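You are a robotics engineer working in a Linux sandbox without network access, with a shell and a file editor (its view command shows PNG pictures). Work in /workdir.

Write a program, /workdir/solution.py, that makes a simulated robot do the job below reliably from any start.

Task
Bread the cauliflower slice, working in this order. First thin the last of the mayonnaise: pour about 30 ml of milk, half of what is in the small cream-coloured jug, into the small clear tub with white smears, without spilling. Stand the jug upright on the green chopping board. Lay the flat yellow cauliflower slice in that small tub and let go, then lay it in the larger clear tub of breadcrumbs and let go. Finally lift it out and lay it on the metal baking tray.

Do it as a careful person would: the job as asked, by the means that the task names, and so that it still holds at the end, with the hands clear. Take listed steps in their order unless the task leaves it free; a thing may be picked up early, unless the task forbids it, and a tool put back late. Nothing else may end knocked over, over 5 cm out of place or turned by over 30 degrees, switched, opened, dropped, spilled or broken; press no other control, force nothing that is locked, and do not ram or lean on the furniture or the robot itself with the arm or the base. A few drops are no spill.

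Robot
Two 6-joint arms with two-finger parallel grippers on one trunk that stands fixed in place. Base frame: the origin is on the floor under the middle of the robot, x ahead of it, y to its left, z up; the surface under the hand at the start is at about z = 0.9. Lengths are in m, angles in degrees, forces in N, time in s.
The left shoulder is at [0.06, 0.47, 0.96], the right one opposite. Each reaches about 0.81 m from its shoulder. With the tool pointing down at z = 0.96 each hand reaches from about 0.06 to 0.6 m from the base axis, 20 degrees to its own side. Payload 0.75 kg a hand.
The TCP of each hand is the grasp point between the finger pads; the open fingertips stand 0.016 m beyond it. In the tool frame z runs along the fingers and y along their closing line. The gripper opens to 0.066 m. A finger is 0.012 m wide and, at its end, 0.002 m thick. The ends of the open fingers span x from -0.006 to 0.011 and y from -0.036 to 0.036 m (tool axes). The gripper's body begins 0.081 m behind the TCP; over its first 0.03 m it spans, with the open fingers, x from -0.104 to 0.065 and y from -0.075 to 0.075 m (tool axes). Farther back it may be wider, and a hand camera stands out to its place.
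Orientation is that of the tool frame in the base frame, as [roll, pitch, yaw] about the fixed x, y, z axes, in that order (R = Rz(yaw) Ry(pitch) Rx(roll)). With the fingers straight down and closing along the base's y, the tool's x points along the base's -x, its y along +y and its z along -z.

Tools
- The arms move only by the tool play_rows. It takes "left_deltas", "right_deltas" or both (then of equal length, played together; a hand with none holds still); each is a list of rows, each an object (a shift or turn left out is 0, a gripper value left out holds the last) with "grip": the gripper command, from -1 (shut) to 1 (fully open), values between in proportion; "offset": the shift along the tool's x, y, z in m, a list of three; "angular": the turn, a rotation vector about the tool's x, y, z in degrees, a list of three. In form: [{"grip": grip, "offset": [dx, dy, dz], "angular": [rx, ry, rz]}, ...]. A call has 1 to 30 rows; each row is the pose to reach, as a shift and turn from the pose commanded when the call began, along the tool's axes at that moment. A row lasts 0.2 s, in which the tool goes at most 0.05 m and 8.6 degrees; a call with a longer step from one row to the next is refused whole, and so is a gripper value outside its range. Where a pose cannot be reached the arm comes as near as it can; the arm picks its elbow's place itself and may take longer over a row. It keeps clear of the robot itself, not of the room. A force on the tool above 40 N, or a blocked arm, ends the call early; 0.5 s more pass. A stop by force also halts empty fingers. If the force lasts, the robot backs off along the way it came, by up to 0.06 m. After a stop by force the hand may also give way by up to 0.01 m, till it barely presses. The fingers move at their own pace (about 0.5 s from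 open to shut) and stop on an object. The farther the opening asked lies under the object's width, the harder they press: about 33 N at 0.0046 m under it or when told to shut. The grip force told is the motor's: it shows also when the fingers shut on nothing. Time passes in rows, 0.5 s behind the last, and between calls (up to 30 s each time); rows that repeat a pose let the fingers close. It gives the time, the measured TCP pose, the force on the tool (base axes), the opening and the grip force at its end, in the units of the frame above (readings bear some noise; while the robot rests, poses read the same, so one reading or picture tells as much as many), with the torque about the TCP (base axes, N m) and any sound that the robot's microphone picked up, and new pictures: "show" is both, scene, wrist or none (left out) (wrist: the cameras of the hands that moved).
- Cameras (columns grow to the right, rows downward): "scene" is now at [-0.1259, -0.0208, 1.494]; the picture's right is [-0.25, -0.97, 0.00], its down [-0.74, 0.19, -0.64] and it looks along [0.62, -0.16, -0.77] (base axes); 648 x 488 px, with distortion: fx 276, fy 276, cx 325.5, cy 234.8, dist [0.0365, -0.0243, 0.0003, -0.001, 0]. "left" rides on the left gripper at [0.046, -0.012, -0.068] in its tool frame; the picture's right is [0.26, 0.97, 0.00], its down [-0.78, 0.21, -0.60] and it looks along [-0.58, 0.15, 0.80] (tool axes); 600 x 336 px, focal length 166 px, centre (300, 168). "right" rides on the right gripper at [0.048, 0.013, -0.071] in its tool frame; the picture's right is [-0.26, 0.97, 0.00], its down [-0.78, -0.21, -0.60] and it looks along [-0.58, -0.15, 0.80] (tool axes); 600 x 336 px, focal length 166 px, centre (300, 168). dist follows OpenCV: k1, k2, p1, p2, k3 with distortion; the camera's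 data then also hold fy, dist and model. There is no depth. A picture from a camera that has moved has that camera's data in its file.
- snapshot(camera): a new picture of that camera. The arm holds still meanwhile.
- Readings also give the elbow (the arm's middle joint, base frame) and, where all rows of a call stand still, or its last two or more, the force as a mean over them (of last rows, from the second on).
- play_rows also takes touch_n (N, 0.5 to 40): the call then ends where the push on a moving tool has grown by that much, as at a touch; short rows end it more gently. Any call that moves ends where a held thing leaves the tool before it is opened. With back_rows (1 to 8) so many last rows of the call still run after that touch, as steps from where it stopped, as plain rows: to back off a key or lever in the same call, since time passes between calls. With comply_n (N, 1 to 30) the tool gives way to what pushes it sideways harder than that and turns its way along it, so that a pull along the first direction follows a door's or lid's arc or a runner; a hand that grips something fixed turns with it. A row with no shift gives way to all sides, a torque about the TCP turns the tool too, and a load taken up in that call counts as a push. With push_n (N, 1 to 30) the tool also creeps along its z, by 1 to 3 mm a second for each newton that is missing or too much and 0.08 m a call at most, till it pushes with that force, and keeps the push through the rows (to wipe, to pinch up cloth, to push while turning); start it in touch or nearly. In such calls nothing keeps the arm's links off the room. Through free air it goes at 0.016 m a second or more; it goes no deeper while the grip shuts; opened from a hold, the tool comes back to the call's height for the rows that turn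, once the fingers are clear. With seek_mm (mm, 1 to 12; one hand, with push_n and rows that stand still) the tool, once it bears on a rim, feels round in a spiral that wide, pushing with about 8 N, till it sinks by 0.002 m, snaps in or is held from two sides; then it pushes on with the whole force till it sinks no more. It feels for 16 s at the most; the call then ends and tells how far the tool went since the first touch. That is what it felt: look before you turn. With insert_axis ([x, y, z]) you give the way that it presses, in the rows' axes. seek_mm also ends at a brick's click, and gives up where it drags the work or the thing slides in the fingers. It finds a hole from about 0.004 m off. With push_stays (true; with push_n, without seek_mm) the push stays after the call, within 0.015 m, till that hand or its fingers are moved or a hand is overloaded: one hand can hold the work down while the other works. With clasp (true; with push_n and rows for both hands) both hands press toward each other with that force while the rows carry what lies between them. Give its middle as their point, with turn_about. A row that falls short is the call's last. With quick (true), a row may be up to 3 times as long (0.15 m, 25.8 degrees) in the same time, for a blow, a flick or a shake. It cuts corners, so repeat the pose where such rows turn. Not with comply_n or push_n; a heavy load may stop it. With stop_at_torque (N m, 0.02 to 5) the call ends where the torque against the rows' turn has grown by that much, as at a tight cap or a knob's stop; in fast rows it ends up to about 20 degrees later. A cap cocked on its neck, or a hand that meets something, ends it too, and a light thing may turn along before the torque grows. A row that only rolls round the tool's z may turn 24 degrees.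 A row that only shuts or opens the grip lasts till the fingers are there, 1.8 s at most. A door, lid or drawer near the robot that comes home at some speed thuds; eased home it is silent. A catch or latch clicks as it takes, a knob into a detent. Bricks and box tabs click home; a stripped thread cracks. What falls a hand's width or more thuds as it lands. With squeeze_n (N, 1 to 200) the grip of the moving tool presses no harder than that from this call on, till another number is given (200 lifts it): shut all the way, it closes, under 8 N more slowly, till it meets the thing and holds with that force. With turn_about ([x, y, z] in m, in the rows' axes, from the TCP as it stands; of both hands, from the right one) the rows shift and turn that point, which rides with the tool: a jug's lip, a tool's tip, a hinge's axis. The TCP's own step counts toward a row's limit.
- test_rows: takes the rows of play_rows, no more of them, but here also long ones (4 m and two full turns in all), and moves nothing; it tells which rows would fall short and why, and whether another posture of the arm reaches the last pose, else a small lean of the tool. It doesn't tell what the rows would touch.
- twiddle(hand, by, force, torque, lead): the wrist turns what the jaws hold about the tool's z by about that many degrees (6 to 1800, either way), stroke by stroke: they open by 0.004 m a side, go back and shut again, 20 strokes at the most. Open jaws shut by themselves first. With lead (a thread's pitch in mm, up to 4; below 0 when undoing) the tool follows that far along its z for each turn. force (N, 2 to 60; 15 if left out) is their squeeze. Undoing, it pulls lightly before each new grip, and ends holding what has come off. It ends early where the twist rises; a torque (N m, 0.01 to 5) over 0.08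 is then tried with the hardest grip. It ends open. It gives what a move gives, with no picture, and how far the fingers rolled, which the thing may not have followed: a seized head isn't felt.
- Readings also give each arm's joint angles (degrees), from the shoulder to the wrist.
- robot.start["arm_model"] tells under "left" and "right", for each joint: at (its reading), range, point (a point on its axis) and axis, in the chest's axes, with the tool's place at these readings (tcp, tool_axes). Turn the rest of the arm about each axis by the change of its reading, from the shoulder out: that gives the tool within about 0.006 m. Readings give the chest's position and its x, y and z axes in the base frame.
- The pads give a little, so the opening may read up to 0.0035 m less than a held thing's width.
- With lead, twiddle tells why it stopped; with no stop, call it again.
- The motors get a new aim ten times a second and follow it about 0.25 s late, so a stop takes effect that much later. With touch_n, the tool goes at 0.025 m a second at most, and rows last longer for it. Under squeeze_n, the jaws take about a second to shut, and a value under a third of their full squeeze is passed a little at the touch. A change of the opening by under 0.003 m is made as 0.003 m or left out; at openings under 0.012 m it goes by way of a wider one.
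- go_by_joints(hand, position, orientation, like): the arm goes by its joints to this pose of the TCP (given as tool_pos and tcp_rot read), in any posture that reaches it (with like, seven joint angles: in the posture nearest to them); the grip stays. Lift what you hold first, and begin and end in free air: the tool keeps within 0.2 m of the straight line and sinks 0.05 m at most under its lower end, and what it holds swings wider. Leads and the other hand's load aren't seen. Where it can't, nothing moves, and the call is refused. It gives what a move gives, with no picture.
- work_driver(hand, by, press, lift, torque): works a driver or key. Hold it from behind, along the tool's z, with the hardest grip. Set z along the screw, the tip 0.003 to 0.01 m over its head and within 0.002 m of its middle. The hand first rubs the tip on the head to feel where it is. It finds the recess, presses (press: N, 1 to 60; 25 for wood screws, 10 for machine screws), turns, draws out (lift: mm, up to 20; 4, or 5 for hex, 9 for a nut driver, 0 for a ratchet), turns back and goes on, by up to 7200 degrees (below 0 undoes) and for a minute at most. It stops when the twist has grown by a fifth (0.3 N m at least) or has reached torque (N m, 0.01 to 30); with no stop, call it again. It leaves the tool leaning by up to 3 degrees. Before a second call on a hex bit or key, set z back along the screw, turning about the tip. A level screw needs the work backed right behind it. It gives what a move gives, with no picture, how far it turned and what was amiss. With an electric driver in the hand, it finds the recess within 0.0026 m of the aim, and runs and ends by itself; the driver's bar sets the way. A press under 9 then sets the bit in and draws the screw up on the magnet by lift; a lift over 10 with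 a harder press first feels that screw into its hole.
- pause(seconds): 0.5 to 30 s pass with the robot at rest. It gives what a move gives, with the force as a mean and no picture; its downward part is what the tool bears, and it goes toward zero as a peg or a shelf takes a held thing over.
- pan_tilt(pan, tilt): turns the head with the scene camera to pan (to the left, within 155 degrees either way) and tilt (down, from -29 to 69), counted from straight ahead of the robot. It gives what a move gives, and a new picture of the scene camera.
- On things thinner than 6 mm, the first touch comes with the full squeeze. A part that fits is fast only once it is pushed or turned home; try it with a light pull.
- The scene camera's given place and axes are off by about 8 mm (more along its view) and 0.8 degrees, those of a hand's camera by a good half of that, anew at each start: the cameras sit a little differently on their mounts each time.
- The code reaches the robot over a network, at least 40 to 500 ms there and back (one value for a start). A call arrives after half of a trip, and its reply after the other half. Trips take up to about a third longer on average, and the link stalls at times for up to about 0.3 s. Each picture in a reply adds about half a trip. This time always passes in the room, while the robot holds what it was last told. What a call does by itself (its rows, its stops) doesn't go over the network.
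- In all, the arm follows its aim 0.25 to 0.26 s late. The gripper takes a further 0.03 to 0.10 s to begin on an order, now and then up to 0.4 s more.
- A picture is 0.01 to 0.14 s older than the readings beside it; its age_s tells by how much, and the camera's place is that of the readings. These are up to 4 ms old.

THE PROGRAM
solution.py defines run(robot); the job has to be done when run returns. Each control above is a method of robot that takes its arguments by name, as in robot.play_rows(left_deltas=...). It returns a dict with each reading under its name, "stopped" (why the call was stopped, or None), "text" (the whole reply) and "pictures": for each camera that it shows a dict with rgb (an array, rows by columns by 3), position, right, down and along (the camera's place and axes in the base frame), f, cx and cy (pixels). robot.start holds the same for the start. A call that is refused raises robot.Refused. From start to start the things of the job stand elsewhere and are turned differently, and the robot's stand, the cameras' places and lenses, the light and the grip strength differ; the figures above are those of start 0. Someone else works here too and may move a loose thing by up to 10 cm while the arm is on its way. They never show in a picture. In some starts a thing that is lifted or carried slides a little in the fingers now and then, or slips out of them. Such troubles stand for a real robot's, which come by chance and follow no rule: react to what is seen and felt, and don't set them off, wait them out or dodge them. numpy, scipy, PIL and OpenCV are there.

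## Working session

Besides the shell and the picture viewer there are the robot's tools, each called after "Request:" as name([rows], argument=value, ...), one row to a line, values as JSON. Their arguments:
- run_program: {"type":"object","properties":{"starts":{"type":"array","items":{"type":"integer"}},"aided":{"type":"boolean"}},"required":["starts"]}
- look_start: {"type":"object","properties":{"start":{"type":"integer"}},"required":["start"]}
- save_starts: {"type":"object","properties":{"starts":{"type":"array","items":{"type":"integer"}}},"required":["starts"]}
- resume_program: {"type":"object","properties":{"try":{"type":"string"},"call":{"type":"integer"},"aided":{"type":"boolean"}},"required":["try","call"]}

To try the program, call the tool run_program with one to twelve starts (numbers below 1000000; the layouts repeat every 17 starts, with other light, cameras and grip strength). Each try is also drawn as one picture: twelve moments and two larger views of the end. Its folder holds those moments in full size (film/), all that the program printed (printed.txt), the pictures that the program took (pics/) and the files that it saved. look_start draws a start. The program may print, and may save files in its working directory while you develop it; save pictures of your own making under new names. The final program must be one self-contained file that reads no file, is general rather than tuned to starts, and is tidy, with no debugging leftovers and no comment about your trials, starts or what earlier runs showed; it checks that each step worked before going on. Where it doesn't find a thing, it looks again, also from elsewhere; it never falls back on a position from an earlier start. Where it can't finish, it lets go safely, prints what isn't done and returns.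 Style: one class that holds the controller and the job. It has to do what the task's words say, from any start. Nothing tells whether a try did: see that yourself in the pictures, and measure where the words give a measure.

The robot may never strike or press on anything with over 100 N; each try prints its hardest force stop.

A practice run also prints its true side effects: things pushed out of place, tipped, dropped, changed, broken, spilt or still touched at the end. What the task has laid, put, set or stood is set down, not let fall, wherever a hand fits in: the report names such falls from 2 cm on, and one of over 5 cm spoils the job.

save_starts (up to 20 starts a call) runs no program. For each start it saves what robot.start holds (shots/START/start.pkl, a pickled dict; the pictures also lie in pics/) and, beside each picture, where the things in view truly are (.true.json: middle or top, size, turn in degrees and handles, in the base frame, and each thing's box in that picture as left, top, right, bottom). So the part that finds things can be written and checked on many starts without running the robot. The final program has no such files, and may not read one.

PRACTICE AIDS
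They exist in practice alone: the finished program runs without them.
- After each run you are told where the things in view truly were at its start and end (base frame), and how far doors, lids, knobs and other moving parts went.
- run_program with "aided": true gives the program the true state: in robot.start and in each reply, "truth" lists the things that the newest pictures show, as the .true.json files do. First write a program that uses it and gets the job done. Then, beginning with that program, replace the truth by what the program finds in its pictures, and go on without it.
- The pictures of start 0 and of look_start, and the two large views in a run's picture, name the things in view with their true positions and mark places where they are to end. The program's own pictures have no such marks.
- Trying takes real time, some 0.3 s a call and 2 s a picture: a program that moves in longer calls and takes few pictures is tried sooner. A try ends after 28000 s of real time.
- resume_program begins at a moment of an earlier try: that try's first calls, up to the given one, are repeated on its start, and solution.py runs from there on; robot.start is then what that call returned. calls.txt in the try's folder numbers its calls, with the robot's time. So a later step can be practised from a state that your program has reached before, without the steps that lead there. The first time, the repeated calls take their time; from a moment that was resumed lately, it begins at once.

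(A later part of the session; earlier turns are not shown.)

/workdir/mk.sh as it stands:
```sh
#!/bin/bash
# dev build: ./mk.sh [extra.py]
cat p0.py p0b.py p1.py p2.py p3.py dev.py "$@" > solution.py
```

```bash
cd /workdir; cat p2.py
```

```text
    # ------------------------------------------------------------ the jug

    @staticmethod
    def handle_grip(jug):
        """Tool pose with one finger through the handle's loop and the bar between the pads."""
        p, R = standing(jug)
        roll = turn([0, np.radians(-12), 0])
        frame = R @ roll @ tool_axes(92 - np.clip(jug[2] - 3, 0, 25), 25)
        return p + R @ ([0.047, 0, 0.0575] + roll @ [0.022, 0, 0]) + 0.003 * frame[:, 2], frame

    def take_jug(self):
        """Find the jug from nearer and nearer, take it by its handle and lift it."""
        self.grip(OPEN)
        jug = self.find("jug")
        self.bend_wrist(-1)
        self.rise()
        self.swing(self.solve(np.r_[jug[:2] + [-0.03, -0.13], COUNTER + 0.2], tool_axes(80, 60), SIDEWAYS))
        cams = [self.look(learn=True), self.scene()]
        jug = self.see("jug", cams[::-1], around(jug, 0.18))
        if jug is None:
            raise RuntimeError("the jug is not where it was")
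        jug = np.r_[jug[:2], wrap(jug[2]), 0]
        self.grip(0.032)
        for back, spread in ((0.11, [0.008, 0.008, 5, 0.003]), (0.075, [0.005, 0.005, 2, 0.003])):
            p, R = self.handle_grip(jug)
            self.move((p - back * R[:, 2] + 0.6 * (back - 0.075) * UP, R), step=0.012)
            jug, fit = fit_jug([self.look(learn=back > 0.1)], standing, jug, np.array(spread))
            self.note("jug", jug.round(4), round(fit, 2))
            if fit < 0.58:
                raise RuntimeError("the jug is not where it was")
        p, R = self.handle_grip(jug)
        self.move((p - 0.04 * R[:, 2], R), step=0.008, within=0.0015)
        self.move((p, R), step=0.006, within=0.0015)
        self.grip(0, rows=4, squeeze_n=200)
        self.note("grip", self.now["right_opening"])
        if not LEAST_OPENING["jug"] < self.now["right_opening"] < 0.018:
            raise RuntimeError("the fingers missed the jug's handle")
        self.take("jug", *standing(jug))
        self.move((p + 0.07 * UP, R), step=0.008)
        self.measure_held_jug(sag=4)

    def measure_held_jug(self, sag=0.0, spread=1.0):
        """Find how the jug lies in the fingers."""
        p, R = self.held_pose()
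        bar = np.array([0.071, 0, 0.063])

        def pose_of(x):
            frame = R @ turn(np.radians(x[3:]))
            return p + R @ (bar + x[:3]) - frame @ bar, frame

        cams = [self.look(), self.scene()]
        for wider in (1, 2, 4):
            x, fit = fit_jug(cams, pose_of, np.array([0, 0, 0, 0, -sag, 0]),
                             wider * spread * np.array([0.004, 0.004, 0.004, 5, 10, 6]), (16, 8, 4, 3))
            self.note("held", np.round(x[:3] * 1000, 1), np.round(x[3:], 1), round(fit, 2))
            if fit > 0.58:
                self.take("jug", *pose_of(x))
                return cams[1]
        raise RuntimeError("it is unclear how the jug lies in the fingers")

    def pouring(self, tub, tilt):
        """Tool pose with the jug tilted, its lip over the tub and its body just above the rim."""
        R = yawed(POUR_YAW) @ turn([0, -np.radians(tilt), 0])
        lowest = (np.c_[-JUG_RADII, 0 * JUG_RADII, JUG_HEIGHTS] @ R[2]).min()
        p = np.r_[tub[:2], 0] + yawed(POUR_YAW) @ [0.012, 0, 0] - R @ JUG_LIP
        return self.holding(np.r_[p[:2], SMALL_TUB.z + np.interp(tilt, (0, 50), (0.042, 0.022)) - lowest], R)

    def jug_tilt(self):
        """How far the held jug leans toward its spout."""
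        R = self.held_pose()[1]
        return np.degrees(np.arctan2(R[2, 0], R[2, 2]))

    def tilt_jug(self, tub, tilt, **options):
        now = self.jug_tilt()
        tilts = np.linspace(now, tilt, int(abs(tilt - now) / 15) + 2)[1:]
        self.move(*[self.pouring(tub, t) for t in tilts], **options)

    def check_tub(self, tub, scene):
        """The small tub's place, which has to be under the jug's lip still."""
        place, score = see_rim([scene], around(tub, 0.19))
        self.note("tub", ((place - tub)[:2] * 1000).round(), round(float(score), 2))
        if np.linalg.norm(place[:2] - tub[:2]) > 0.015 and score > 0.38:
            self.tilt_jug(tub, 0, angle=5)
            raise RuntimeError("the small tub is not where it was")

    def pour_milk(self):
        """Tilt the jug until milk shows in the tub, then on by as much as lets the dose out."""
        if self.holds != "jug":
            self.take_jug()
        tub = self.find("small tub")
        self.move(self.pouring(tub, 0), step=0.012, angle=3)
        self.tilt_jug(tub, 50, step=0.01, angle=3, within=0.004)
        scene = self.measure_held_jug(spread=0.5)
        self.check_tub(tub, scene)
        self.tilt_jug(tub, 56, angle=1.5, within=0.004)
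        tilt, tilts, floors = 56, [self.jug_tilt()], [tub_floor(self.scene(), tub)]
        while self.first_drop is None:
            tilt += 1.25
            if tilt > 90:
                raise RuntimeError("no milk comes out of the jug")
            self.move(self.pouring(tub, tilt), angle=0.4)
            scene = self.scene()
            self.check_tub(tub, scene)
            floors.append(tub_floor(scene, tub))
            self.note("floor", round(self.jug_tilt(), 1), round(floors[-1].mean() / floors[0].mean(), 3), round(float((floors[-1] > 1.5).mean()), 2), round(float(np.median(floors[-1])), 2))
            tilts.append(self.jug_tilt())
            rise = np.mean(floors, axis=1) / np.median(np.mean(floors[-6:-1], axis=1))
            if rise[-1] > 1.04:
                self.first_drop = tilts[-2] - 0.5 if rise[-2] > 1.012 else tilts[-1] - 1.0
        fill = np.interp(self.first_drop, TILTS, KEPT)
        last = np.interp(fill - (0.75 * DOSE + 0.25 * fill / 2), KEPT[::-1], TILTS[::-1])
        self.note("first drop", round(self.first_drop, 1), "fill", round(fill), "last", round(last, 1))
        while self.jug_tilt() < last - 0.4 and tilt < last + 3:
            tilt += min(1.25, last - self.jug_tilt())
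            self.move(self.pouring(tub, tilt), angle=0.4)
            scene = self.scene()
            self.check_tub(tub, scene)
            floors.append(tub_floor(scene, tub))
            self.note("floor", round(self.jug_tilt(), 1), round(floors[-1].mean() / floors[0].mean(), 3), round(float((floors[-1] > 1.5).mean()), 2), round(float(np.median(floors[-1])), 2))
        self.now = self.robot.pause(seconds=3)
        self.note("end tilt", round(self.jug_tilt(), 1))
        self.tilt_jug(tub, 55, angle=3)
        self.now = self.robot.pause(seconds=1)
        self.tilt_jug(tub, 0, step=0.012, angle=3)
        if np.median(tub_floor(self.scene(), tub)) < 1.35:
            raise RuntimeError("the milk doesn't cover the tub's floor")

    def jug_stand(self, board):
        """The place on the board that is best for the arm, well inside and away from the slice."""
        options, q = [], self.joints()
        for u in np.linspace(-0.11, 0.11, 12):
            for v in np.linspace(-0.06, 0.06, 7):
                xy = board[:2] + yawed(board[2])[:2, :2] @ [u, v]
                room = min(-outside(BOARD, board, xy), 0.07)
                apart = min(np.linalg.norm(xy - self.places["slice"][:2]), 0.21)
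                for turned in (12, 24, 36):
                    place = np.r_[xy, heading(xy - self.shoulder[:2]) + turned - 92]
                    if np.linalg.norm(xy - self.shoulder[:2]) < 0.82:
                        low = self.solve(*self.holding(*standing(place, BOARD.z + 0.03)), q)
                        if low is not None:
                            options.append((room + 0.6 * apart + 0.002 * min(low[2], 50) - 0.0001 * turned, place))
        for _, place in sorted(options, key=lambda option: -option[0]):
            p, R = self.holding(*standing(place, BOARD.z))
            above = self.holding(*standing(np.r_[place[:2] + 0.03 * unit(self.shoulder[:2] - place[:2]), place[2]],
                                           BOARD.z + 0.06))
            if self.trace([above, (p + 0.03 * UP, R), (p, R), (p - 0.07 * R[:, 2], R)]) is not None:
                return place, above
        raise RuntimeError("the board is out of the arm's reach")

    def stand_jug(self):
        if self.holds != "jug":
            self.take_jug()
        scene = self.scene()
        self.see("slice", [scene])
        board = self.see("board", [scene])
        board = self.find("board") if board is None else board
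        if "slice" not in self.places:
            self.find("slice")
        place, above = self.jug_stand(board)
        self.note("stand", place.round(3), round(-outside(BOARD, board, place), 3))
        self.move(above, step=0.015, angle=3)
        scene = self.measure_held_jug(spread=0.5)
        board = self.see("board", [scene], around(board, 0.3))
        if board is None or outside(BOARD, board, place) > -0.032:
            raise RuntimeError("the board is not where it was")
        self.set_jug_down(place, BOARD.z)
        self.rise()
        self.swing(np.r_[self.joints()[0] - 40, self.joints()[1:]])
        scene = self.scene()
        jug, fit = fit_jug([scene], lambda x: standing(x, BOARD.z), place, np.array([0.01, 0.01, 10]))
        board = self.see("board", [scene])
        self.note("stood", jug.round(3), round(fit, 2))
        if fit < 0.65 or board is None or outside(BOARD, board, jug) > -0.027:
            raise RuntimeError("the jug doesn't stand on the board")

    def set_jug_down(self, place, z):
        """Lower the jug till it stands, open and draw the finger out of the handle."""
        p, R = self.holding(*standing(place, z))
        self.move((p + 0.025 * UP, R), step=0.008, within=0.003)
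        self.move((p - 0.005 * UP, R), step=0.004, free=False)
        self.note("jug down", ((self.pose()[0] - p) * 1000).round(1), self.joints().round())
        self.holds = None
        p = self.pose()[0]
        self.grip(0.032, rows=3)
        self.move((p - 0.02 * R[:, 2], R), (p - 0.075 * R[:, 2], R), step=0.006)
```

```bash
cd /workdir; cat p3.py dev.py
```

```text
    # ------------------------------------------------------------ the slice

    def floor_under(self, place):
        """Height of what a thing at this place lies on."""
        for name, shape, height in (("small tub", SMALL_TUB, 0.004), ("crumb tub", CRUMB_TUB, 0.004),
                                    ("tray", TRAY, 0.004), ("board", BOARD, 0.007)):
            if name in self.places and outside(shape, self.places[name], place) < 0:
                return COUNTER + height
        return COUNTER

    def over_slice(self, place, floor, leans):
        """Tool poses to look at the slice, to come down on it and to pinch its middle."""
        radial = unit(np.r_[place[:2] - self.shoulder[:2], 0])
        azimuth = heading(radial) + wrap(place[2] - heading(radial), 180)
        for least_bend in (35, 24, 16):
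            for lean in leans:
                for aslant in (0, 3, 6):
                    R = turn(np.radians(aslant) * np.cross(radial, UP)) @ tool_axes(azimuth, 90 - lean)
                    p = np.r_[place[:2], floor + 0.008] - R @ PINCH
                    poses = [(p + 0.085 * UP - 0.03 * radial, R), (p + 0.03 * UP, R), (p, R)]
                    q = self.solve(*poses[0], np.r_[heading(radial), DOWNWARD, heading(radial) - azimuth])
                    path = None if q is None else self.trace(poses, q)
                    if path is not None and path[:, 2].min() > least_bend:
                        return q, poses
        raise RuntimeError("the slice is out of the arm's reach")

    def take_slice(self, leans):
        """Look at the slice from above, pinch it gently across its middle and lift it."""
        self.grip(OPEN)
        self.bend_wrist(1)
        place = self.find("slice")
        floor = self.floor_under(place)
        for _ in range(3):
            q, (view, above, pinch) = self.over_slice(place, floor, leans)
            if np.linalg.norm(self.pose()[0] - view[0]) > 0.08 or self.trace([view]) is None:
                self.rise()
                self.swing(self.solve(view[0] + 0.05 * UP - 0.05 * unit((view[0] - self.shoulder) * [1, 1, 0]), view[1], q))
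            self.move(view)
            before, place = place, self.see("slice", [self.look(learn=len(self.views) < 8)], around(place, 0.12), z=floor + 0.014)
            if place is None:
                raise RuntimeError("the slice is not where it was")
            if np.linalg.norm(place[:2] - before[:2]) < 0.02 and abs(wrap(place[2] - before[2], 180)) < 20:
                break
        _, (view, above, pinch) = self.over_slice(place, floor, leans)
        if self.trace([above]) is None or np.linalg.norm(turn_vector(above[1] @ self.pose()[1].T)) > 1:
            self.move(view)
        self.move(above, step=0.012, within=0.002)
        self.move(pinch, step=0.005, free=False)
        off = self.pose()[0] - pinch[0]
        self.note("pinch", (off * 1000).round(1), self.joints().round())
        if off[2] > 0.007:
            raise RuntimeError("a finger came down on the slice")
        self.grip(0, rows=8, squeeze_n=5.5)
        self.note("grip", self.now["right_opening"], self.now["right_grip_force"])
        self.take("slice", np.r_[place[:2], floor], yawed(heading(-pinch[1][:, 0])))
        self.check_hold()
        self.move(above, step=0.005)
        self.move(view, step=0.012)

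    def slice_goal(self, name):
        """Where the slice is to lie: along a diagonal of a tub, or on the near part of the tray."""
        place = self.places[name]
        radial = heading(place[:2] - self.shoulder[:2])
        if name == "tray":
            axes = yawed(place[2])[:2, :2]
            room = np.subtract(TRAY.size, 0.1)
            xy = place[:2] + axes @ np.clip((self.shoulder[:2] - place[:2]) @ axes, -room, room)
            return np.r_[xy, heading(xy - self.shoulder[:2])]
        return np.r_[place[:2], radial + wrap(place[2] + 45 - radial, 90)]

    def lay_slice(self, name):
        """Carry the slice over its goal, look again, lower it till it lies and let go."""
        if self.see(name, [self.scene()]) is None and name not in self.places:
            self.find(name)
        for _ in range(3):
            goal = self.slice_goal(name)
            p, R = self.holding(*standing(goal, COUNTER + 0.004))
            radial = unit((p - self.shoulder) * [1, 1, 0])
            self.carry(p + 0.075 * UP - 0.02 * radial, R)
            cams = [self.scene(), self.look()]
            self.measure_held_slice(cams[1])
            if self.see(name, cams, around(self.places[name], 0.36 if name == "tray" else 0.24)) is None:
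                self.find(name)
            elif np.linalg.norm(self.slice_goal(name)[:2] - goal[:2]) < 0.02:
                break
        else:
            raise RuntimeError(f"the {name} doesn't stay in its place")
        self.set_slice_down(self.slice_goal(name), COUNTER + 0.004)

    def carry(self, p, R):
        """Take the held slice to this pose on a level above the tubs."""
        at, frame = self.pose()
        self.move((np.r_[at[:2], max(at[2], p[2])], frame), (p, R), step=0.02, angle=5)

    def measure_held_slice(self, cam):
        p, R = self.held_pose()
        place, score = see_slice([cam], around(p, 0.09), p[2] + 0.014)
        self.note("held slice", ((place[:2] - p[:2]) @ R[:2, :2] * 1000).round(1), round(wrap(place[2] - heading(R[:, 0]), 180), 1), round(float(score), 2))
        if score > 0.45:
            self.take("slice", np.r_[place[:2], p[2]], yawed(wrap(place[2] - heading(R[:, 0]), 180)) @ R)

    def set_slice_down(self, place, z):
        p, R = self.holding(*standing(place, z))
        self.move((p + 0.045 * UP, R), step=0.012, within=0.002)
        self.move((p - 0.003 * UP, R), step=0.005, free=False)
        off = self.pose()[0] - p
        self.note("lay", (off * 1000).round(1), self.joints().round())
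        if off[2] > 0.014:
            raise RuntimeError("the slice doesn't come down")
        self.holds = None
        self.grip(OPEN, rows=3)
        self.move((p + 0.03 * UP, R), step=0.005)
        self.move((p + 0.085 * UP - 0.03 * unit((p - self.shoulder) * [1, 1, 0]), R), step=0.012)

    def put_slice(self, name, shape):
        """Lay the slice in a tub or on the tray, and see that it lies there."""
        if self.holds != "slice":
            self.take_slice((20, 25) if name == "tray" else (0, 5, 10, 15, 20, 25, 30))
        self.lay_slice(name)
        laid = self.slice_goal(name)
        cams = [self.scene(), self.look()]
        place = self.see("slice", cams[::-1], around(laid, 0.12), z=COUNTER + 0.018)
        self.see(name, cams, around(self.places[name], 0.36 if name == "tray" else 0.24))
        if place is None or outside(shape, self.places[name], place) > -0.05:
            raise RuntimeError(f"the slice doesn't lie where it should at the {name}")

    # ------------------------------------------------------------ the job

    def recover(self):
        """After a mishap: free an empty hand from what it is near, and lift it."""
        if self.holds is None and self.pose()[0][2] < COUNTER + 0.1:
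            self.grip(OPEN if self.joints()[4] > 0 else 0.032, rows=3)
            p, R = self.pose()
            self.move((p - 0.06 * R[:, 2], R), step=0.008)
        self.rise()

    def let_go(self):
        """Put what is held back where it was taken from, and take the arm away."""
        if self.holds:
            place = self.places[self.holds]
            z = self.floor_under(place)
            p, R = self.holding(*standing(place, z))
            self.move((p + 0.07 * UP, R), step=0.012, angle=3)
            (self.set_jug_down if self.holds == "jug" else self.set_slice_down)(place, z)
        self.bend_wrist(1)
        self.rise()
        self.swing(PARKED)

    def attempt(self, step, tries):
        """Do a step, again after each mishap. Gives the last mishap, or None once it has worked."""
        mishap = None
        for _ in range(tries):
            try:
                if mishap:
                    with suppress(RuntimeError):
                        self.recover()
                return step()
            except (RuntimeError, self.robot.Refused) as trouble:
                mishap = trouble
                self.note("MISHAP", trouble)
        return mishap

    def work(self):
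        steps = {"look over the counter": self.survey,
                 "pour the milk into the small tub": self.pour_milk,
                 "stand the jug on the board": self.stand_jug,
                 "lay the slice in the small tub": lambda: self.put_slice("small tub", SMALL_TUB),
                 "lay the slice in the breadcrumbs": lambda: self.put_slice("crumb tub", CRUMB_TUB),
                 "lay the slice on the tray": lambda: self.put_slice("tray", TRAY)}
        for number, step in enumerate(steps.values()):
            self.note("==== STEP", number)
            mishap = self.attempt(step, 5)
            if mishap:
                print(f"Not done, as {mishap}:", "; ".join(list(steps)[number:]))
                break
        mishap = self.attempt(self.let_go, 2)
        if mishap:
            print(f"The hand is not clear, as {mishap}")


def run(robot):
    Cook(robot).work()


# ---- development only
import pickle, time
from PIL import Image
np.set_printoptions(suppress=True,linewidth=200)
LOG=open('log.txt','w')
def _note(self,*w):
    print(round(self.now['clock'],1),*w,file=LOG,flush=True)
    if w[0] in ('STOP','MISHAP','first drop'): print(round(self.now['clock'],1),*w)
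    if w[0]=='==== STEP':
        pickle.dump({k:v for k,v in vars(self).items() if k!='robot'},open(f'state{w[1]}.pkl','wb')); print('   calls',CALLS[0],file=LOG)
Cook.note=_note
CALLS=[0]
class Spy:
    def __init__(s,r): s.r=r; s.start=r.start; s.Refused=r.Refused; s.last={}
    def __getattr__(s,n):
        def f(**k):
            CALLS[0]+=1; out=getattr(s.r,n)(**k)
            for t in out.get('truth') or []:
                if 'centre' in t and t['name'] in ('milk jug','mayonnaise tub','narrow cauliflower slice','crumb tub','chopping board','baking tray'):
                    v=(t['centre'],t['yaw'],t['tilt'],t['foot_top_z'])
                    o=s.last.get(t['name'])
                    if o is None or np.abs(np.subtract(o[0],v[0])).max()>0.0025 or abs(o[1]-v[1])>2 or o[2]!=v[2]: print('      TRUE',t['name'],*v,file=LOG,flush=True); s.last[t['name']]=v
            if out.get('sound') or 'sound' in out.get('text',''): print('      SOUND',[l for l in out['text'].split('\n') if 'sound' in l],file=LOG)
            return out
        return f
def restore(robot,path):
    c=Cook.__new__(Cook); vars(c).update(pickle.load(open(path,'rb'))); c.robot=Spy(robot); c.now={**c.now,**robot.start}; return c
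def run(robot):
    Cook(Spy(robot)).work()
```

```bash
cd /workdir; ./mk.sh; python -c "import ast;ast.parse(open('solution.py').read())"
```

```text
(no output)
```

Request:
run_program(starts=[42,47,49,54,44,40], aided=true)

```text
start 42: the program ran to its end; ended at 263 s after 155 calls; force stops 0; side effects: none; picture: runs/019_start42/film.png
truly, at the start (base frame, m): milk jug middle [0.568, -0.09, 0.95], turned 0.0 degrees; mayonnaise tub middle [0.496, -0.221, 0.92], turned -180.0 degrees; chopping board top [0.438, 0.248, 0.907], turned -155.0 degrees; narrow cauliflower slice middle [0.33, -0.052, 0.908], turned -93.0 degrees; mayo tub top [0.496, -0.221, 0.904], turned -180.0 degrees; crumb tub top [0.402, -0.524, 0.904], turned -94.0 degrees; tray top [0.72, -0.3, 0.904], turned -90.0 degrees; crumb tub middle [0.402, -0.524, 0.926], turned -94.0 degrees; chopping board middle [0.438, 0.248, 0.903], turned -155.0 degrees; top right drawer unit drawer middle [0.509, -0.45, 0.781], slid to 0.0 (shut 0.0, open 0.475); baking tray middle [0.72, -0.3, 0.909], turned -90.0 degrees
truly, at the end (base frame, m): milk jug middle [0.387, 0.165, 0.957], turned -16.0 degrees; mayonnaise tub middle [0.498, -0.224, 0.92], turned -180.0 degrees; chopping board top [0.438, 0.248, 0.907], turned -155.0 degrees; narrow cauliflower slice middle [0.684, -0.403, 0.912], turned -174.0 degrees; mayo tub top [0.498, -0.224, 0.904], turned -180.0 degrees; crumb tub top [0.402, -0.526, 0.904], turned -94.0 degrees; tray top [0.72, -0.3, 0.904], turned -90.0 degrees; crumb tub middle [0.402, -0.526, 0.926], turned -94.0 degrees
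truly, parts that move: top right drawer unit drawer slides from 0 (shut) to 475 (open) mm: 0 at the start, 0 to 0 on the way, 0 at the end; right base cupboard door turns from 0 (shut) to 108 (open) degrees: 0 at the start, 0 to 0 on the way, 0 at the end; second right drawer unit drawer slides from 0 (shut) to 475 (open) mm: 0 at the start, 0 to 0 on the way, 0 at the end; third right drawer unit drawer slides from 0 (shut) to 475 (open) mm: 0 at the start, 0 to 0 on the way, 0 at the end
54.8 MISHAP a place that the arm needs is out of its reach
94.5 first drop 69.0 fill 63 last 78.4

start 47: the program ran to its end; ended at 268 s after 174 calls; force stops 0; side effects: none; picture: runs/019_start47/film.png
truly, at the start (base frame, m): milk jug middle [0.518, -0.04, 0.95], turned 0.0 degrees; mayonnaise tub middle [0.405, -0.182, 0.92], turned -4.0 degrees; chopping board top [0.358, 0.309, 0.907], turned -176.0 degrees; narrow cauliflower slice middle [0.39, -0.009, 0.908], turned -106.0 degrees; mayo tub top [0.405, -0.182, 0.904], turned -4.0 degrees; crumb tub top [0.342, -0.428, 0.904], turned 54.0 degrees; tray top [0.67, -0.25, 0.904], turned -90.0 degrees; chopping board middle [0.358, 0.309, 0.903], turned -176.0 degrees; crumb tub middle [0.342, -0.428, 0.926], turned 54.0 degrees; baking tray middle [0.67, -0.25, 0.909], turned -90.0 degrees
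truly, at the end (base frame, m): milk jug middle [0.288, 0.241, 0.957], turned -6.0 degrees; mayonnaise tub middle [0.402, -0.187, 0.92], turned -4.0 degrees; chopping board top [0.358, 0.309, 0.907], turned -176.0 degrees; narrow cauliflower slice middle [0.634, -0.351, 0.912], turned -169.0 degrees; mayo tub top [0.402, -0.187, 0.904], turned -4.0 degrees; crumb tub top [0.342, -0.425, 0.904], turned 54.0 degrees; tray top [0.67, -0.25, 0.904], turned -90.0 degrees; crumb tub middle [0.342, -0.425, 0.926], turned 54.0 degrees; chopping board middle [0.358, 0.309, 0.903], turned -176.0 degrees
truly, parts that move: kitchen scale tare button slides from 0 (shut) to 2 (open) mm: -0 at the start, -0 to -0 on the way, -0 at the end; top right drawer unit drawer slides from 0 (shut) to 475 (open) mm: 0 at the start, 0 to 0 on the way, 0 at the end; right base cupboard door turns from 0 (shut) to 108 (open) degrees: 0 at the start, 0 to 0 on the way, 0 at the end; second right drawer unit drawer slides from 0 (shut) to 475 (open) mm: 0 at the start, 0 to 0 on the way, 0 at the end
86.0 first drop 70.4 fill 58 last 80.1
162.2 STOP stopped in row 6 (right hand): the held thing left the tool; the commanded pose is now the measured one [1.0, 1.0, 2.3] 0.0413 [ 55.  38.  44.  -2.  94. -17.]
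163.0 MISHAP the slice is not in the fingers

start 49: the program ran to its end; ended at 302 s after 166 calls; force stops 0; side effects: none; picture: runs/019_start49/film.png
truly, at the start (base frame, m): milk jug middle [0.518, -0.04, 0.95], turned 0.0 degrees; mayonnaise tub middle [0.421, -0.179, 0.92], turned 171.0 degrees; chopping board top [0.373, 0.325, 0.907], turned -164.0 degrees; narrow cauliflower slice middle [0.283, 0.017, 0.908], turned 148.0 degrees; mayo tub top [0.421, -0.179, 0.904], turned 171.0 degrees; crumb tub top [0.373, -0.466, 0.904], turned 91.0 degrees; tray top [0.67, -0.25, 0.904], turned -90.0 degrees; chopping board middle [0.373, 0.325, 0.903], turned -164.0 degrees; crumb tub middle [0.373, -0.466, 0.926], turned 91.0 degrees; top right drawer unit drawer middle [0.459, -0.4, 0.781], slid to 0.0 (shut 0.0, open 0.475); baking tray middle [0.67, -0.25, 0.909], turned -90.0 degrees
truly, at the end (base frame, m): milk jug middle [0.299, 0.234, 0.957], turned -9.0 degrees; mayonnaise tub middle [0.418, -0.181, 0.92], turned 170.0 degrees; chopping board top [0.373, 0.325, 0.907], turned -164.0 degrees; narrow cauliflower slice middle [0.633, -0.346, 0.912], turned 8.0 degrees; mayo tub top [0.418, -0.181, 0.904], turned 170.0 degrees; crumb tub top [0.376, -0.468, 0.904], turned 91.0 degrees; tray top [0.67, -0.25, 0.904], turned -90.0 degrees; crumb tub middle [0.376, -0.468, 0.926], turned 91.0 degrees; chopping board middle [0.373, 0.325, 0.903], turned -164.0 degrees
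truly, parts that move: top right drawer unit drawer slides from 0 (shut) to 475 (open) mm: 0 at the start, 0 to 0 on the way, 0 at the end; kitchen scale tare button slides from 0 (shut) to 2 (open) mm: -0 at the start, -0 to -0 on the way, -0 at the end; right base cupboard door turns from 0 (shut) to 108 (open) degrees: 0 at the start, 0 to 0 on the way, 0 at the end; second right drawer unit drawer slides from 0 (shut) to 475 (open) mm: 0 at the start, 0 to 0 on the way, 0 at the end
100.1 first drop 71.6 fill 54 last 81.5

start 54: the program ran to its end; ended at 332 s after 180 calls; force stops 0; side effects: none; picture: runs/019_start54/film.png
truly, at the start (base frame, m): milk jug middle [0.518, -0.04, 0.95], turned 0.0 degrees; mayonnaise tub middle [0.301, -0.177, 0.92], turned 111.0 degrees; chopping board top [0.348, 0.293, 0.907], turned 178.0 degrees; narrow cauliflower slice middle [0.278, 0.003, 0.908], turned -2.0 degrees; mayo tub top [0.301, -0.177, 0.904], turned 111.0 degrees; crumb tub top [0.354, -0.407, 0.904], turned -88.0 degrees; tray top [0.67, -0.25, 0.904], turned -90.0 degrees; crumb tub middle [0.354, -0.407, 0.926], turned -88.0 degrees; chopping board middle [0.348, 0.293, 0.903], turned 178.0 degrees; top right drawer unit drawer middle [0.459, -0.4, 0.781], slid to 0.0 (shut 0.0, open 0.475)
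truly, at the end (base frame, m): milk jug middle [0.268, 0.231, 0.957], turned -6.0 degrees; mayonnaise tub middle [0.296, -0.178, 0.92], turned 110.0 degrees; chopping board top [0.348, 0.293, 0.907], turned 178.0 degrees; narrow cauliflower slice middle [0.628, -0.35, 0.912], turned 10.0 degrees; mayo tub top [0.296, -0.178, 0.904], turned 110.0 degrees; crumb tub top [0.356, -0.406, 0.904], turned -87.0 degrees; tray top [0.67, -0.25, 0.904], turned -90.0 degrees; crumb tub middle [0.356, -0.406, 0.926], turned -87.0 degrees; chopping board middle [0.348, 0.293, 0.903], turned 178.0 degrees; kitchen scale tare button middle [0.534, 0.855, 0.919], slid to -0.0 (shut 0.0, open 0.002)
truly, parts that move: top right drawer unit drawer slides from 0 (shut) to 475 (open) mm: 0 at the start, 0 to 0 on the way, 0 at the end; kitchen scale tare button slides from 0 (shut) to 2 (open) mm: -0 at the start, -0 to -0 on the way, -0 at the end; right base cupboard door turns from 0 (shut) to 108 (open) degrees: 0 at the start, 0 to 0 on the way, 0 at the end; second right drawer unit drawer slides from 0 (shut) to 475 (open) mm: 0 at the start, 0 to 0 on the way, 0 at the end
100.5 first drop 69.1 fill 63 last 78.5
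227.8 STOP stopped in row 7 (right hand): the held thing left the tool; the commanded pose is now the measured one [1.9, 1.4, 0.1] 0.0386 [ 51.   7. 102.  -1.  71. -11.]
228.8 MISHAP the slice is not in the fingers
290.2 STOP stopped in row 6 (right hand): the held thing left the tool; the commanded pose is now the measured one [-0.7, -0.7, -0.4] 0.0355 [  1. -25. 127.  15.  66. -50.]
291.2 MISHAP the slice is not in the fingers

start 44: the program ran to its end; ended at 89 s after 39 calls; force stops 0; side effects: none; picture: runs/019_start44/film.png
truly, at the start (base frame, m): milk jug middle [0.518, -0.09, 0.95], turned 0.0 degrees; mayonnaise tub middle [0.313, -0.229, 0.92], turned 95.0 degrees; chopping board top [0.466, 0.17, 0.907], turned 6.0 degrees; narrow cauliflower slice middle [0.344, -0.036, 0.908], turned 127.0 degrees; mayo tub top [0.313, -0.229, 0.904], turned 95.0 degrees; crumb tub top [0.329, -0.487, 0.904], turned 114.0 degrees; tray top [0.67, -0.3, 0.904], turned -90.0 degrees; crumb tub middle [0.329, -0.487, 0.926], turned 114.0 degrees; chopping board middle [0.466, 0.17, 0.903], turned 6.0 degrees; top right drawer unit drawer middle [0.459, -0.45, 0.781], slid to 0.0 (shut 0.0, open 0.475); baking tray middle [0.67, -0.3, 0.909], turned -90.0 degrees
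truly, at the end (base frame, m): milk jug middle [0.518, -0.09, 0.95], turned 0.0 degrees; mayonnaise tub middle [0.313, -0.229, 0.92], turned 95.0 degrees; chopping board top [0.466, 0.17, 0.907], turned 6.0 degrees; narrow cauliflower slice middle [0.344, -0.036, 0.908], turned 127.0 degrees; mayo tub top [0.313, -0.229, 0.904], turned 95.0 degrees; crumb tub top [0.329, -0.487, 0.904], turned 114.0 degrees; tray top [0.67, -0.3, 0.904], turned -90.0 degrees; crumb tub middle [0.329, -0.487, 0.926], turned 114.0 degrees; top right drawer unit drawer middle [0.459, -0.45, 0.781], slid to 0.0 (shut 0.0, open 0.475)
truly, parts that move: top right drawer unit drawer slides from 0 (shut) to 475 (open) mm: 0 at the start, 0 to 0 on the way, 0 at the end
34.0 MISHAP the jug is not where it was
46.4 MISHAP the jug is not where it was
56.1 MISHAP the jug is not where it was
65.6 MISHAP the jug is not where it was
76.0 MISHAP the jug is not where it was
Not done, as the jug is not where it was: pour the milk into the small tub; stand the jug on the board; lay the slice in the small tub; lay the slice in the breadcrumbs; lay the slice on the tray

start 40: the program ran to its end; ended at 260 s after 170 calls; force stops 0; side effects: none; picture: runs/019_start40/film.png
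truly, at the start (base frame, m): milk jug middle [0.518, -0.19, 0.95], turned 0.0 degrees; mayonnaise tub middle [0.353, -0.295, 0.92], turned 177.0 degrees; chopping board top [0.397, 0.147, 0.907], turned 65.0 degrees; narrow cauliflower slice middle [0.271, -0.118, 0.908], turned -70.0 degrees; mayo tub top [0.353, -0.295, 0.904], turned 177.0 degrees; crumb tub top [0.36, -0.551, 0.904], turned -121.0 degrees; tray top [0.67, -0.4, 0.904], turned -90.0 degrees; crumb tub middle [0.36, -0.551, 0.926], turned -121.0 degrees; top right drawer unit drawer middle [0.459, -0.55, 0.781], slid to 0.0 (shut 0.0, open 0.475); baking tray middle [0.67, -0.4, 0.909], turned -90.0 degrees; kitchen scale tare button middle [0.534, 0.705, 0.919], slid to -0.0 (shut 0.0, open 0.002); chopping board middle [0.397, 0.147, 0.903], turned 65.0 degrees
truly, at the end (base frame, m): milk jug middle [0.419, 0.06, 0.957], turned -23.0 degrees; mayonnaise tub middle [0.357, -0.298, 0.92], turned 177.0 degrees; chopping board top [0.397, 0.147, 0.907], turned 65.0 degrees; narrow cauliflower slice middle [0.632, -0.461, 0.912], turned -180.0 degrees; mayo tub top [0.357, -0.298, 0.904], turned 177.0 degrees; crumb tub top [0.36, -0.547, 0.904], turned -121.0 degrees; tray top [0.67, -0.4, 0.904], turned -90.0 degrees; crumb tub middle [0.36, -0.547, 0.926], turned -121.0 degrees; kitchen scale tare button middle [0.534, 0.705, 0.919], slid to -0.0 (shut 0.0, open 0.002); top right drawer unit drawer middle [0.459, -0.55, 0.781], slid to 0.0 (shut 0.0, open 0.475); top left drawer unit drawer middle [0.457, 0.7, 0.78], slid to 0.0 (shut 0.0, open 0.475)
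truly, parts that move: top right drawer unit drawer slides from 0 (shut) to 475 (open) mm: 0 at the start, 0 to 0 on the way, 0 at the end; kitchen scale tare button slides from 0 (shut) to 2 (open) mm: -0 at the start, -0 to -0 on the way, -0 at the end; top left drawer unit drawer slides from 0 (shut) to 475 (open) mm: 0 at the start, 0 to 0 on the way, 0 at the end; right base cupboard door turns from 0 (shut) to 108 (open) degrees: 0 at the start, 0 to 0 on the way, 0 at the end; second right drawer unit drawer slides from 0 (shut) to 475 (open) mm: 0 at the start, 0 to 0 on the way, 0 at the end
92.4 first drop 69.7 fill 60 last 79.2
```

```bash
cd /workdir; cat runs/019_start44/log.txt | grep -v settled | cut -c1-200; ls runs/019_start44/pics
```

```text
0.0 ==== STEP 0
   calls 0
      TRUE milk jug [0.518, -0.09, 0.95] 0.0 0 [0.9, 1.0]
      TRUE mayonnaise tub [0.313, -0.229, 0.92] 95.0 0 [0.9, 0.94]
      TRUE narrow cauliflower slice [0.344, -0.036, 0.908] 127.0 0 [0.9, 0.916]
      TRUE crumb tub [0.329, -0.487, 0.926] 114.0 0 [0.9, 0.952]
      TRUE baking tray [0.67, -0.3, 0.909] -90.0 0 [0.9, 0.918]
      TRUE chopping board [0.466, 0.17, 0.903] 6.0 0 [0.9, 0.907]
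8.0 calib 1 61 1 [-0.3  0.2  0.2  1.4  1.5 -2.4] [ 0.4 -0.   0.2 -0.2 -0.1 -0.1  2.2 -2.9 -1.4] [0.3 5.9 0.7] 0.27
8.0 calib 1 68 1 [-0.4  0.2  0.3  1.4  1.6 -2.5] [ 0.4 -0.   0.2 -0.2 -0.1 -0.2  2.2 -2.9 -1.4] [0.2 6.1 0.8] 0.26
14.8 calib 2 60 2 [-0.9 -0.1  0.4  1.5  1.8 -3.1] [ 0.4  0.3  0.1 -0.7  0.  -0.1  2.1 -3.1 -1.5] [ 2.8  3.7 -0.3] 0.37
19.7 calib 3 80 3 [-1.2 -0.4  2.4  1.5  0.1 -3.2] [ 0.2  0.7  6.  -1.  -1.5 -2.8  2.1 -2.9 -1.4] [ 6.4 -0.5 -1.8] 0.44
19.7 ==== STEP 1
   calls 9
24.5 see jug [  0.498  -0.094 183.46 ] 0.89
34.0 see jug [ 0.5   -0.095 -0.092] 0.57
34.0 MISHAP the jug is not where it was
43.7 see jug [  0.499  -0.094 183.223] 0.89
46.4 see jug [ 0.499 -0.094 -0.449] 0.56
46.4 MISHAP the jug is not where it was
53.5 see jug [  0.498  -0.094 182.989] 0.89
56.1 see jug [  0.635  -0.012 -21.425] 0.56
56.1 MISHAP the jug is not where it was
63.5 see jug [  0.499  -0.094 183.918] 0.89
65.6 see jug [  0.501  -0.094 157.769] 0.55
65.6 MISHAP the jug is not where it was
73.1 see jug [  0.499  -0.094 185.201] 0.89
76.0 see jug [ 0.498 -0.094 -0.394] 0.56
76.0 MISHAP the jug is not where it was
000_left.json
000_left.png
000_right.json
000_right.png
000_scene.json
000_scene.png
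003_scene.json
003_scene.png
005_right.json
005_right.png
008_right.json
008_right.png
010_right.json
010_right.png
013_scene.json
013_scene.png
018_right.json
018_right.png
019_scene.json
019_scene.png
021_scene.json
021_scene.png
023_right.json
023_right.png
024_scene.json
024_scene.png
027_scene.json
027_scene.png
029_right.json
029_right.png
030_scene.json
030_scene.png
033_scene.json
033_scene.png
035_right.json
035_right.png
036_scene.json
036_scene.png
038_scene.json
038_scene.png
040_right.json
040_right.png
041_scene.json
041_scene.png
```

View /workdir/runs/019_start44/film.png

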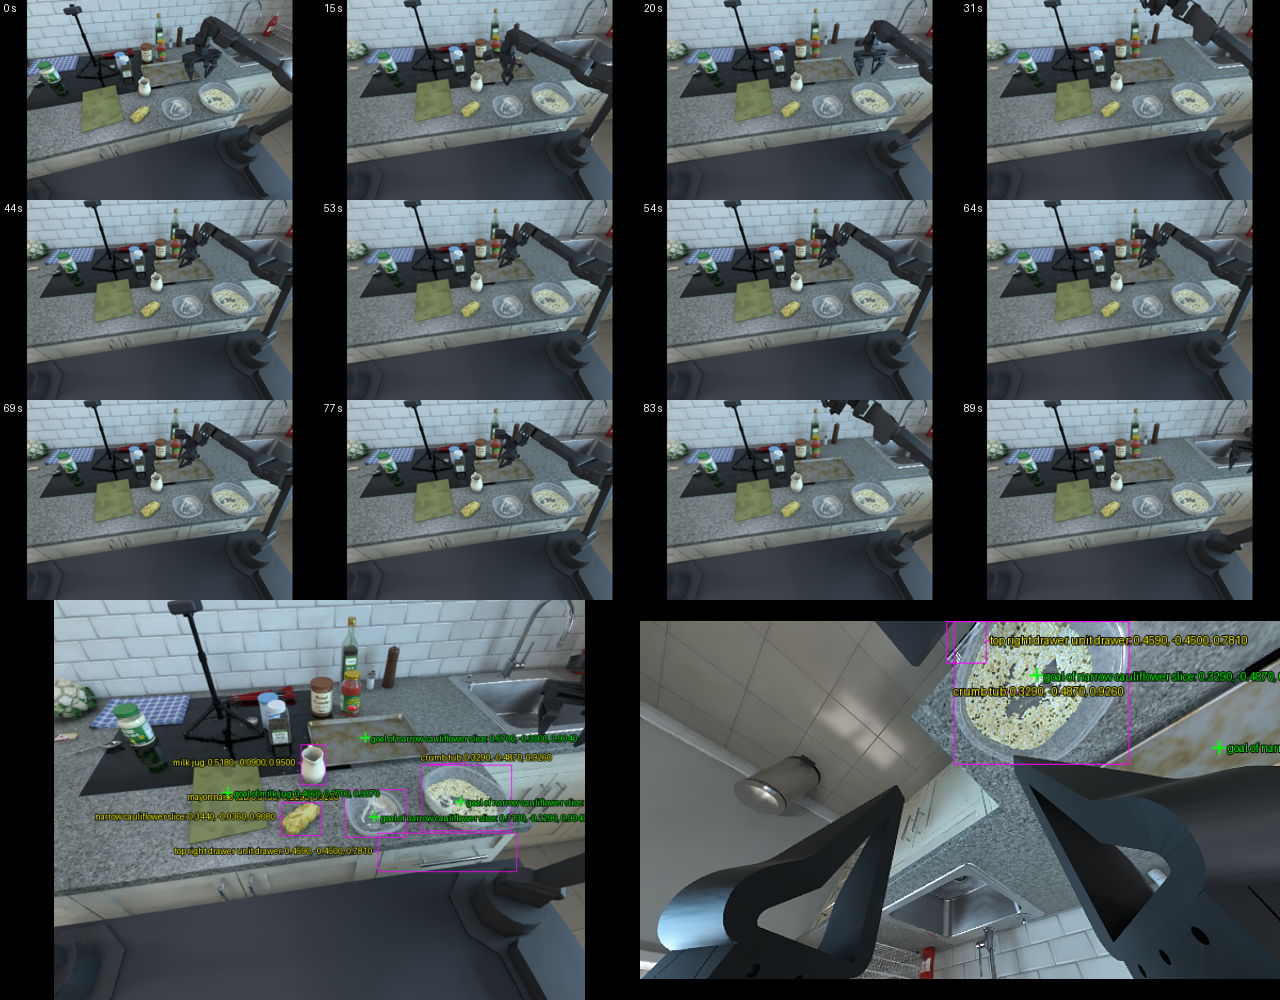

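```bash
cd /workdir; cat ld.py t21.py mont.py crop.py; python mont.py v/a.png 2 1.2 runs/019_start44/pics/018_right.png runs/019_start44/pics/019_scene.png runs/019_start44/pics/005_right.png runs/019_start44/pics/010_right.png
```

```text
import json,numpy as np
from PIL import Image
exec(open('/workdir/p0.py').read()+open('/workdir/p0b.py').read()); exec(open('/workdir/x0.py').read())
from lay import layout
def load(path):
    d=json.load(open(path+'.json')); 
    d=d.get('camera',d)
    d['rgb']=np.array(Image.open(path+'.png').convert('RGB'))
    c=camera(d); c.free=np.ones(c.rgb.shape[:2],np.float32); return c
import pickle
exec(open('/workdir/p1.py').read()+open('/workdir/p2.py').read()+open('/workdir/p3.py').read()); Cook.note=lambda s,*w:None
def offline(n=0):
    return Cook(Record(start=pickle.load(open(f'/workdir/shots/{n}/start.pkl','rb'))))
from ld import *
import glob
st=pickle.load(open('runs/018_start38/state5.pkl','rb')); c=Cook.__new__(Cook); vars(c).update(st)
def wrist(run,k,seed,opening=.066):
    cam=load(f'{run}/pics/{k:03d}_right'); R=cam.R@c.mount.R.T; p=cam.p-R@c.mount.p
    v=Record(cam=cam,q=inverse(c.arm,p,R,seed)[0],opening=opening); w=c.hand_camera(v); w.free,w.grey=c.beside_fingers(v),c.hand_grey; return w
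def scene(run,k):
    s=nudged(load(f'{run}/pics/{k:03d}_scene'),c.scene_error); s.grey=c.map.grey; return s
run='runs/018_start38'
for k,seed in ((169,[10,-6,124,5,62,-20]),(173,[5,-17,138,18,43,-33]),(194,[10,36,66,4,59,6])):
    w=wrist(run,k,seed); xy=np.array([.34,-.407]) if k<190 else np.array([.636,-.35])
    print(k,see_slice([w],around(xy,.12),.918))
print(see_slice([scene(run,170 if glob.glob(run+'/pics/170_scene.png') else 171)],WORK))
for k in (133,141):
    w=wrist(run,k,[38,25,82,5,74,-6],.057); s=scene(run,k-1)
    for cams in ([s],[w],[s,w]): print(k,see_rim(cams,around(np.array([.42,-.17]),.24)))
import sys,glob
from PIL import Image, ImageDraw
out=sys.argv[1]; cols=int(sys.argv[2]); sc=float(sys.argv[3]); fs=sys.argv[4:]
ims=[Image.open(f).convert('RGB') for f in fs]
w=int(max(i.width for i in ims)*sc); h=int(max(i.height for i in ims)*sc)
W=Image.new('RGB',(w*cols,h*((len(ims)+cols-1)//cols)))
for k,(i,f) in enumerate(zip(ims,fs)):
    i=i.resize((int(i.width*sc),int(i.height*sc)),Image.BICUBIC); ImageDraw.Draw(i).text((3,3),f.split('/')[-1],fill=(255,0,255))
    W.paste(i,((k%cols)*w,(k//cols)*h))
W.save(out)
import sys
from PIL import Image, ImageDraw
out=sys.argv[1]; cols=int(sys.argv[2]); sc=float(sys.argv[3]); box=tuple(map(int,sys.argv[4].split(','))); fs=sys.argv[5:]
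ims=[Image.open(f).convert('RGB').crop(box) for f in fs]
w=int(ims[0].width*sc); h=int(ims[0].height*sc)
W=Image.new('RGB',(w*cols,h*((len(ims)+cols-1)//cols)))
for k,(i,f) in enumerate(zip(ims,fs)):
    i=i.resize((w,h),Image.BICUBIC); ImageDraw.Draw(i).text((3,3),f.split('/')[-1],fill=(255,0,255))
    W.paste(i,((k%cols)*w,(k//cols)*h))
W.save(out)
```

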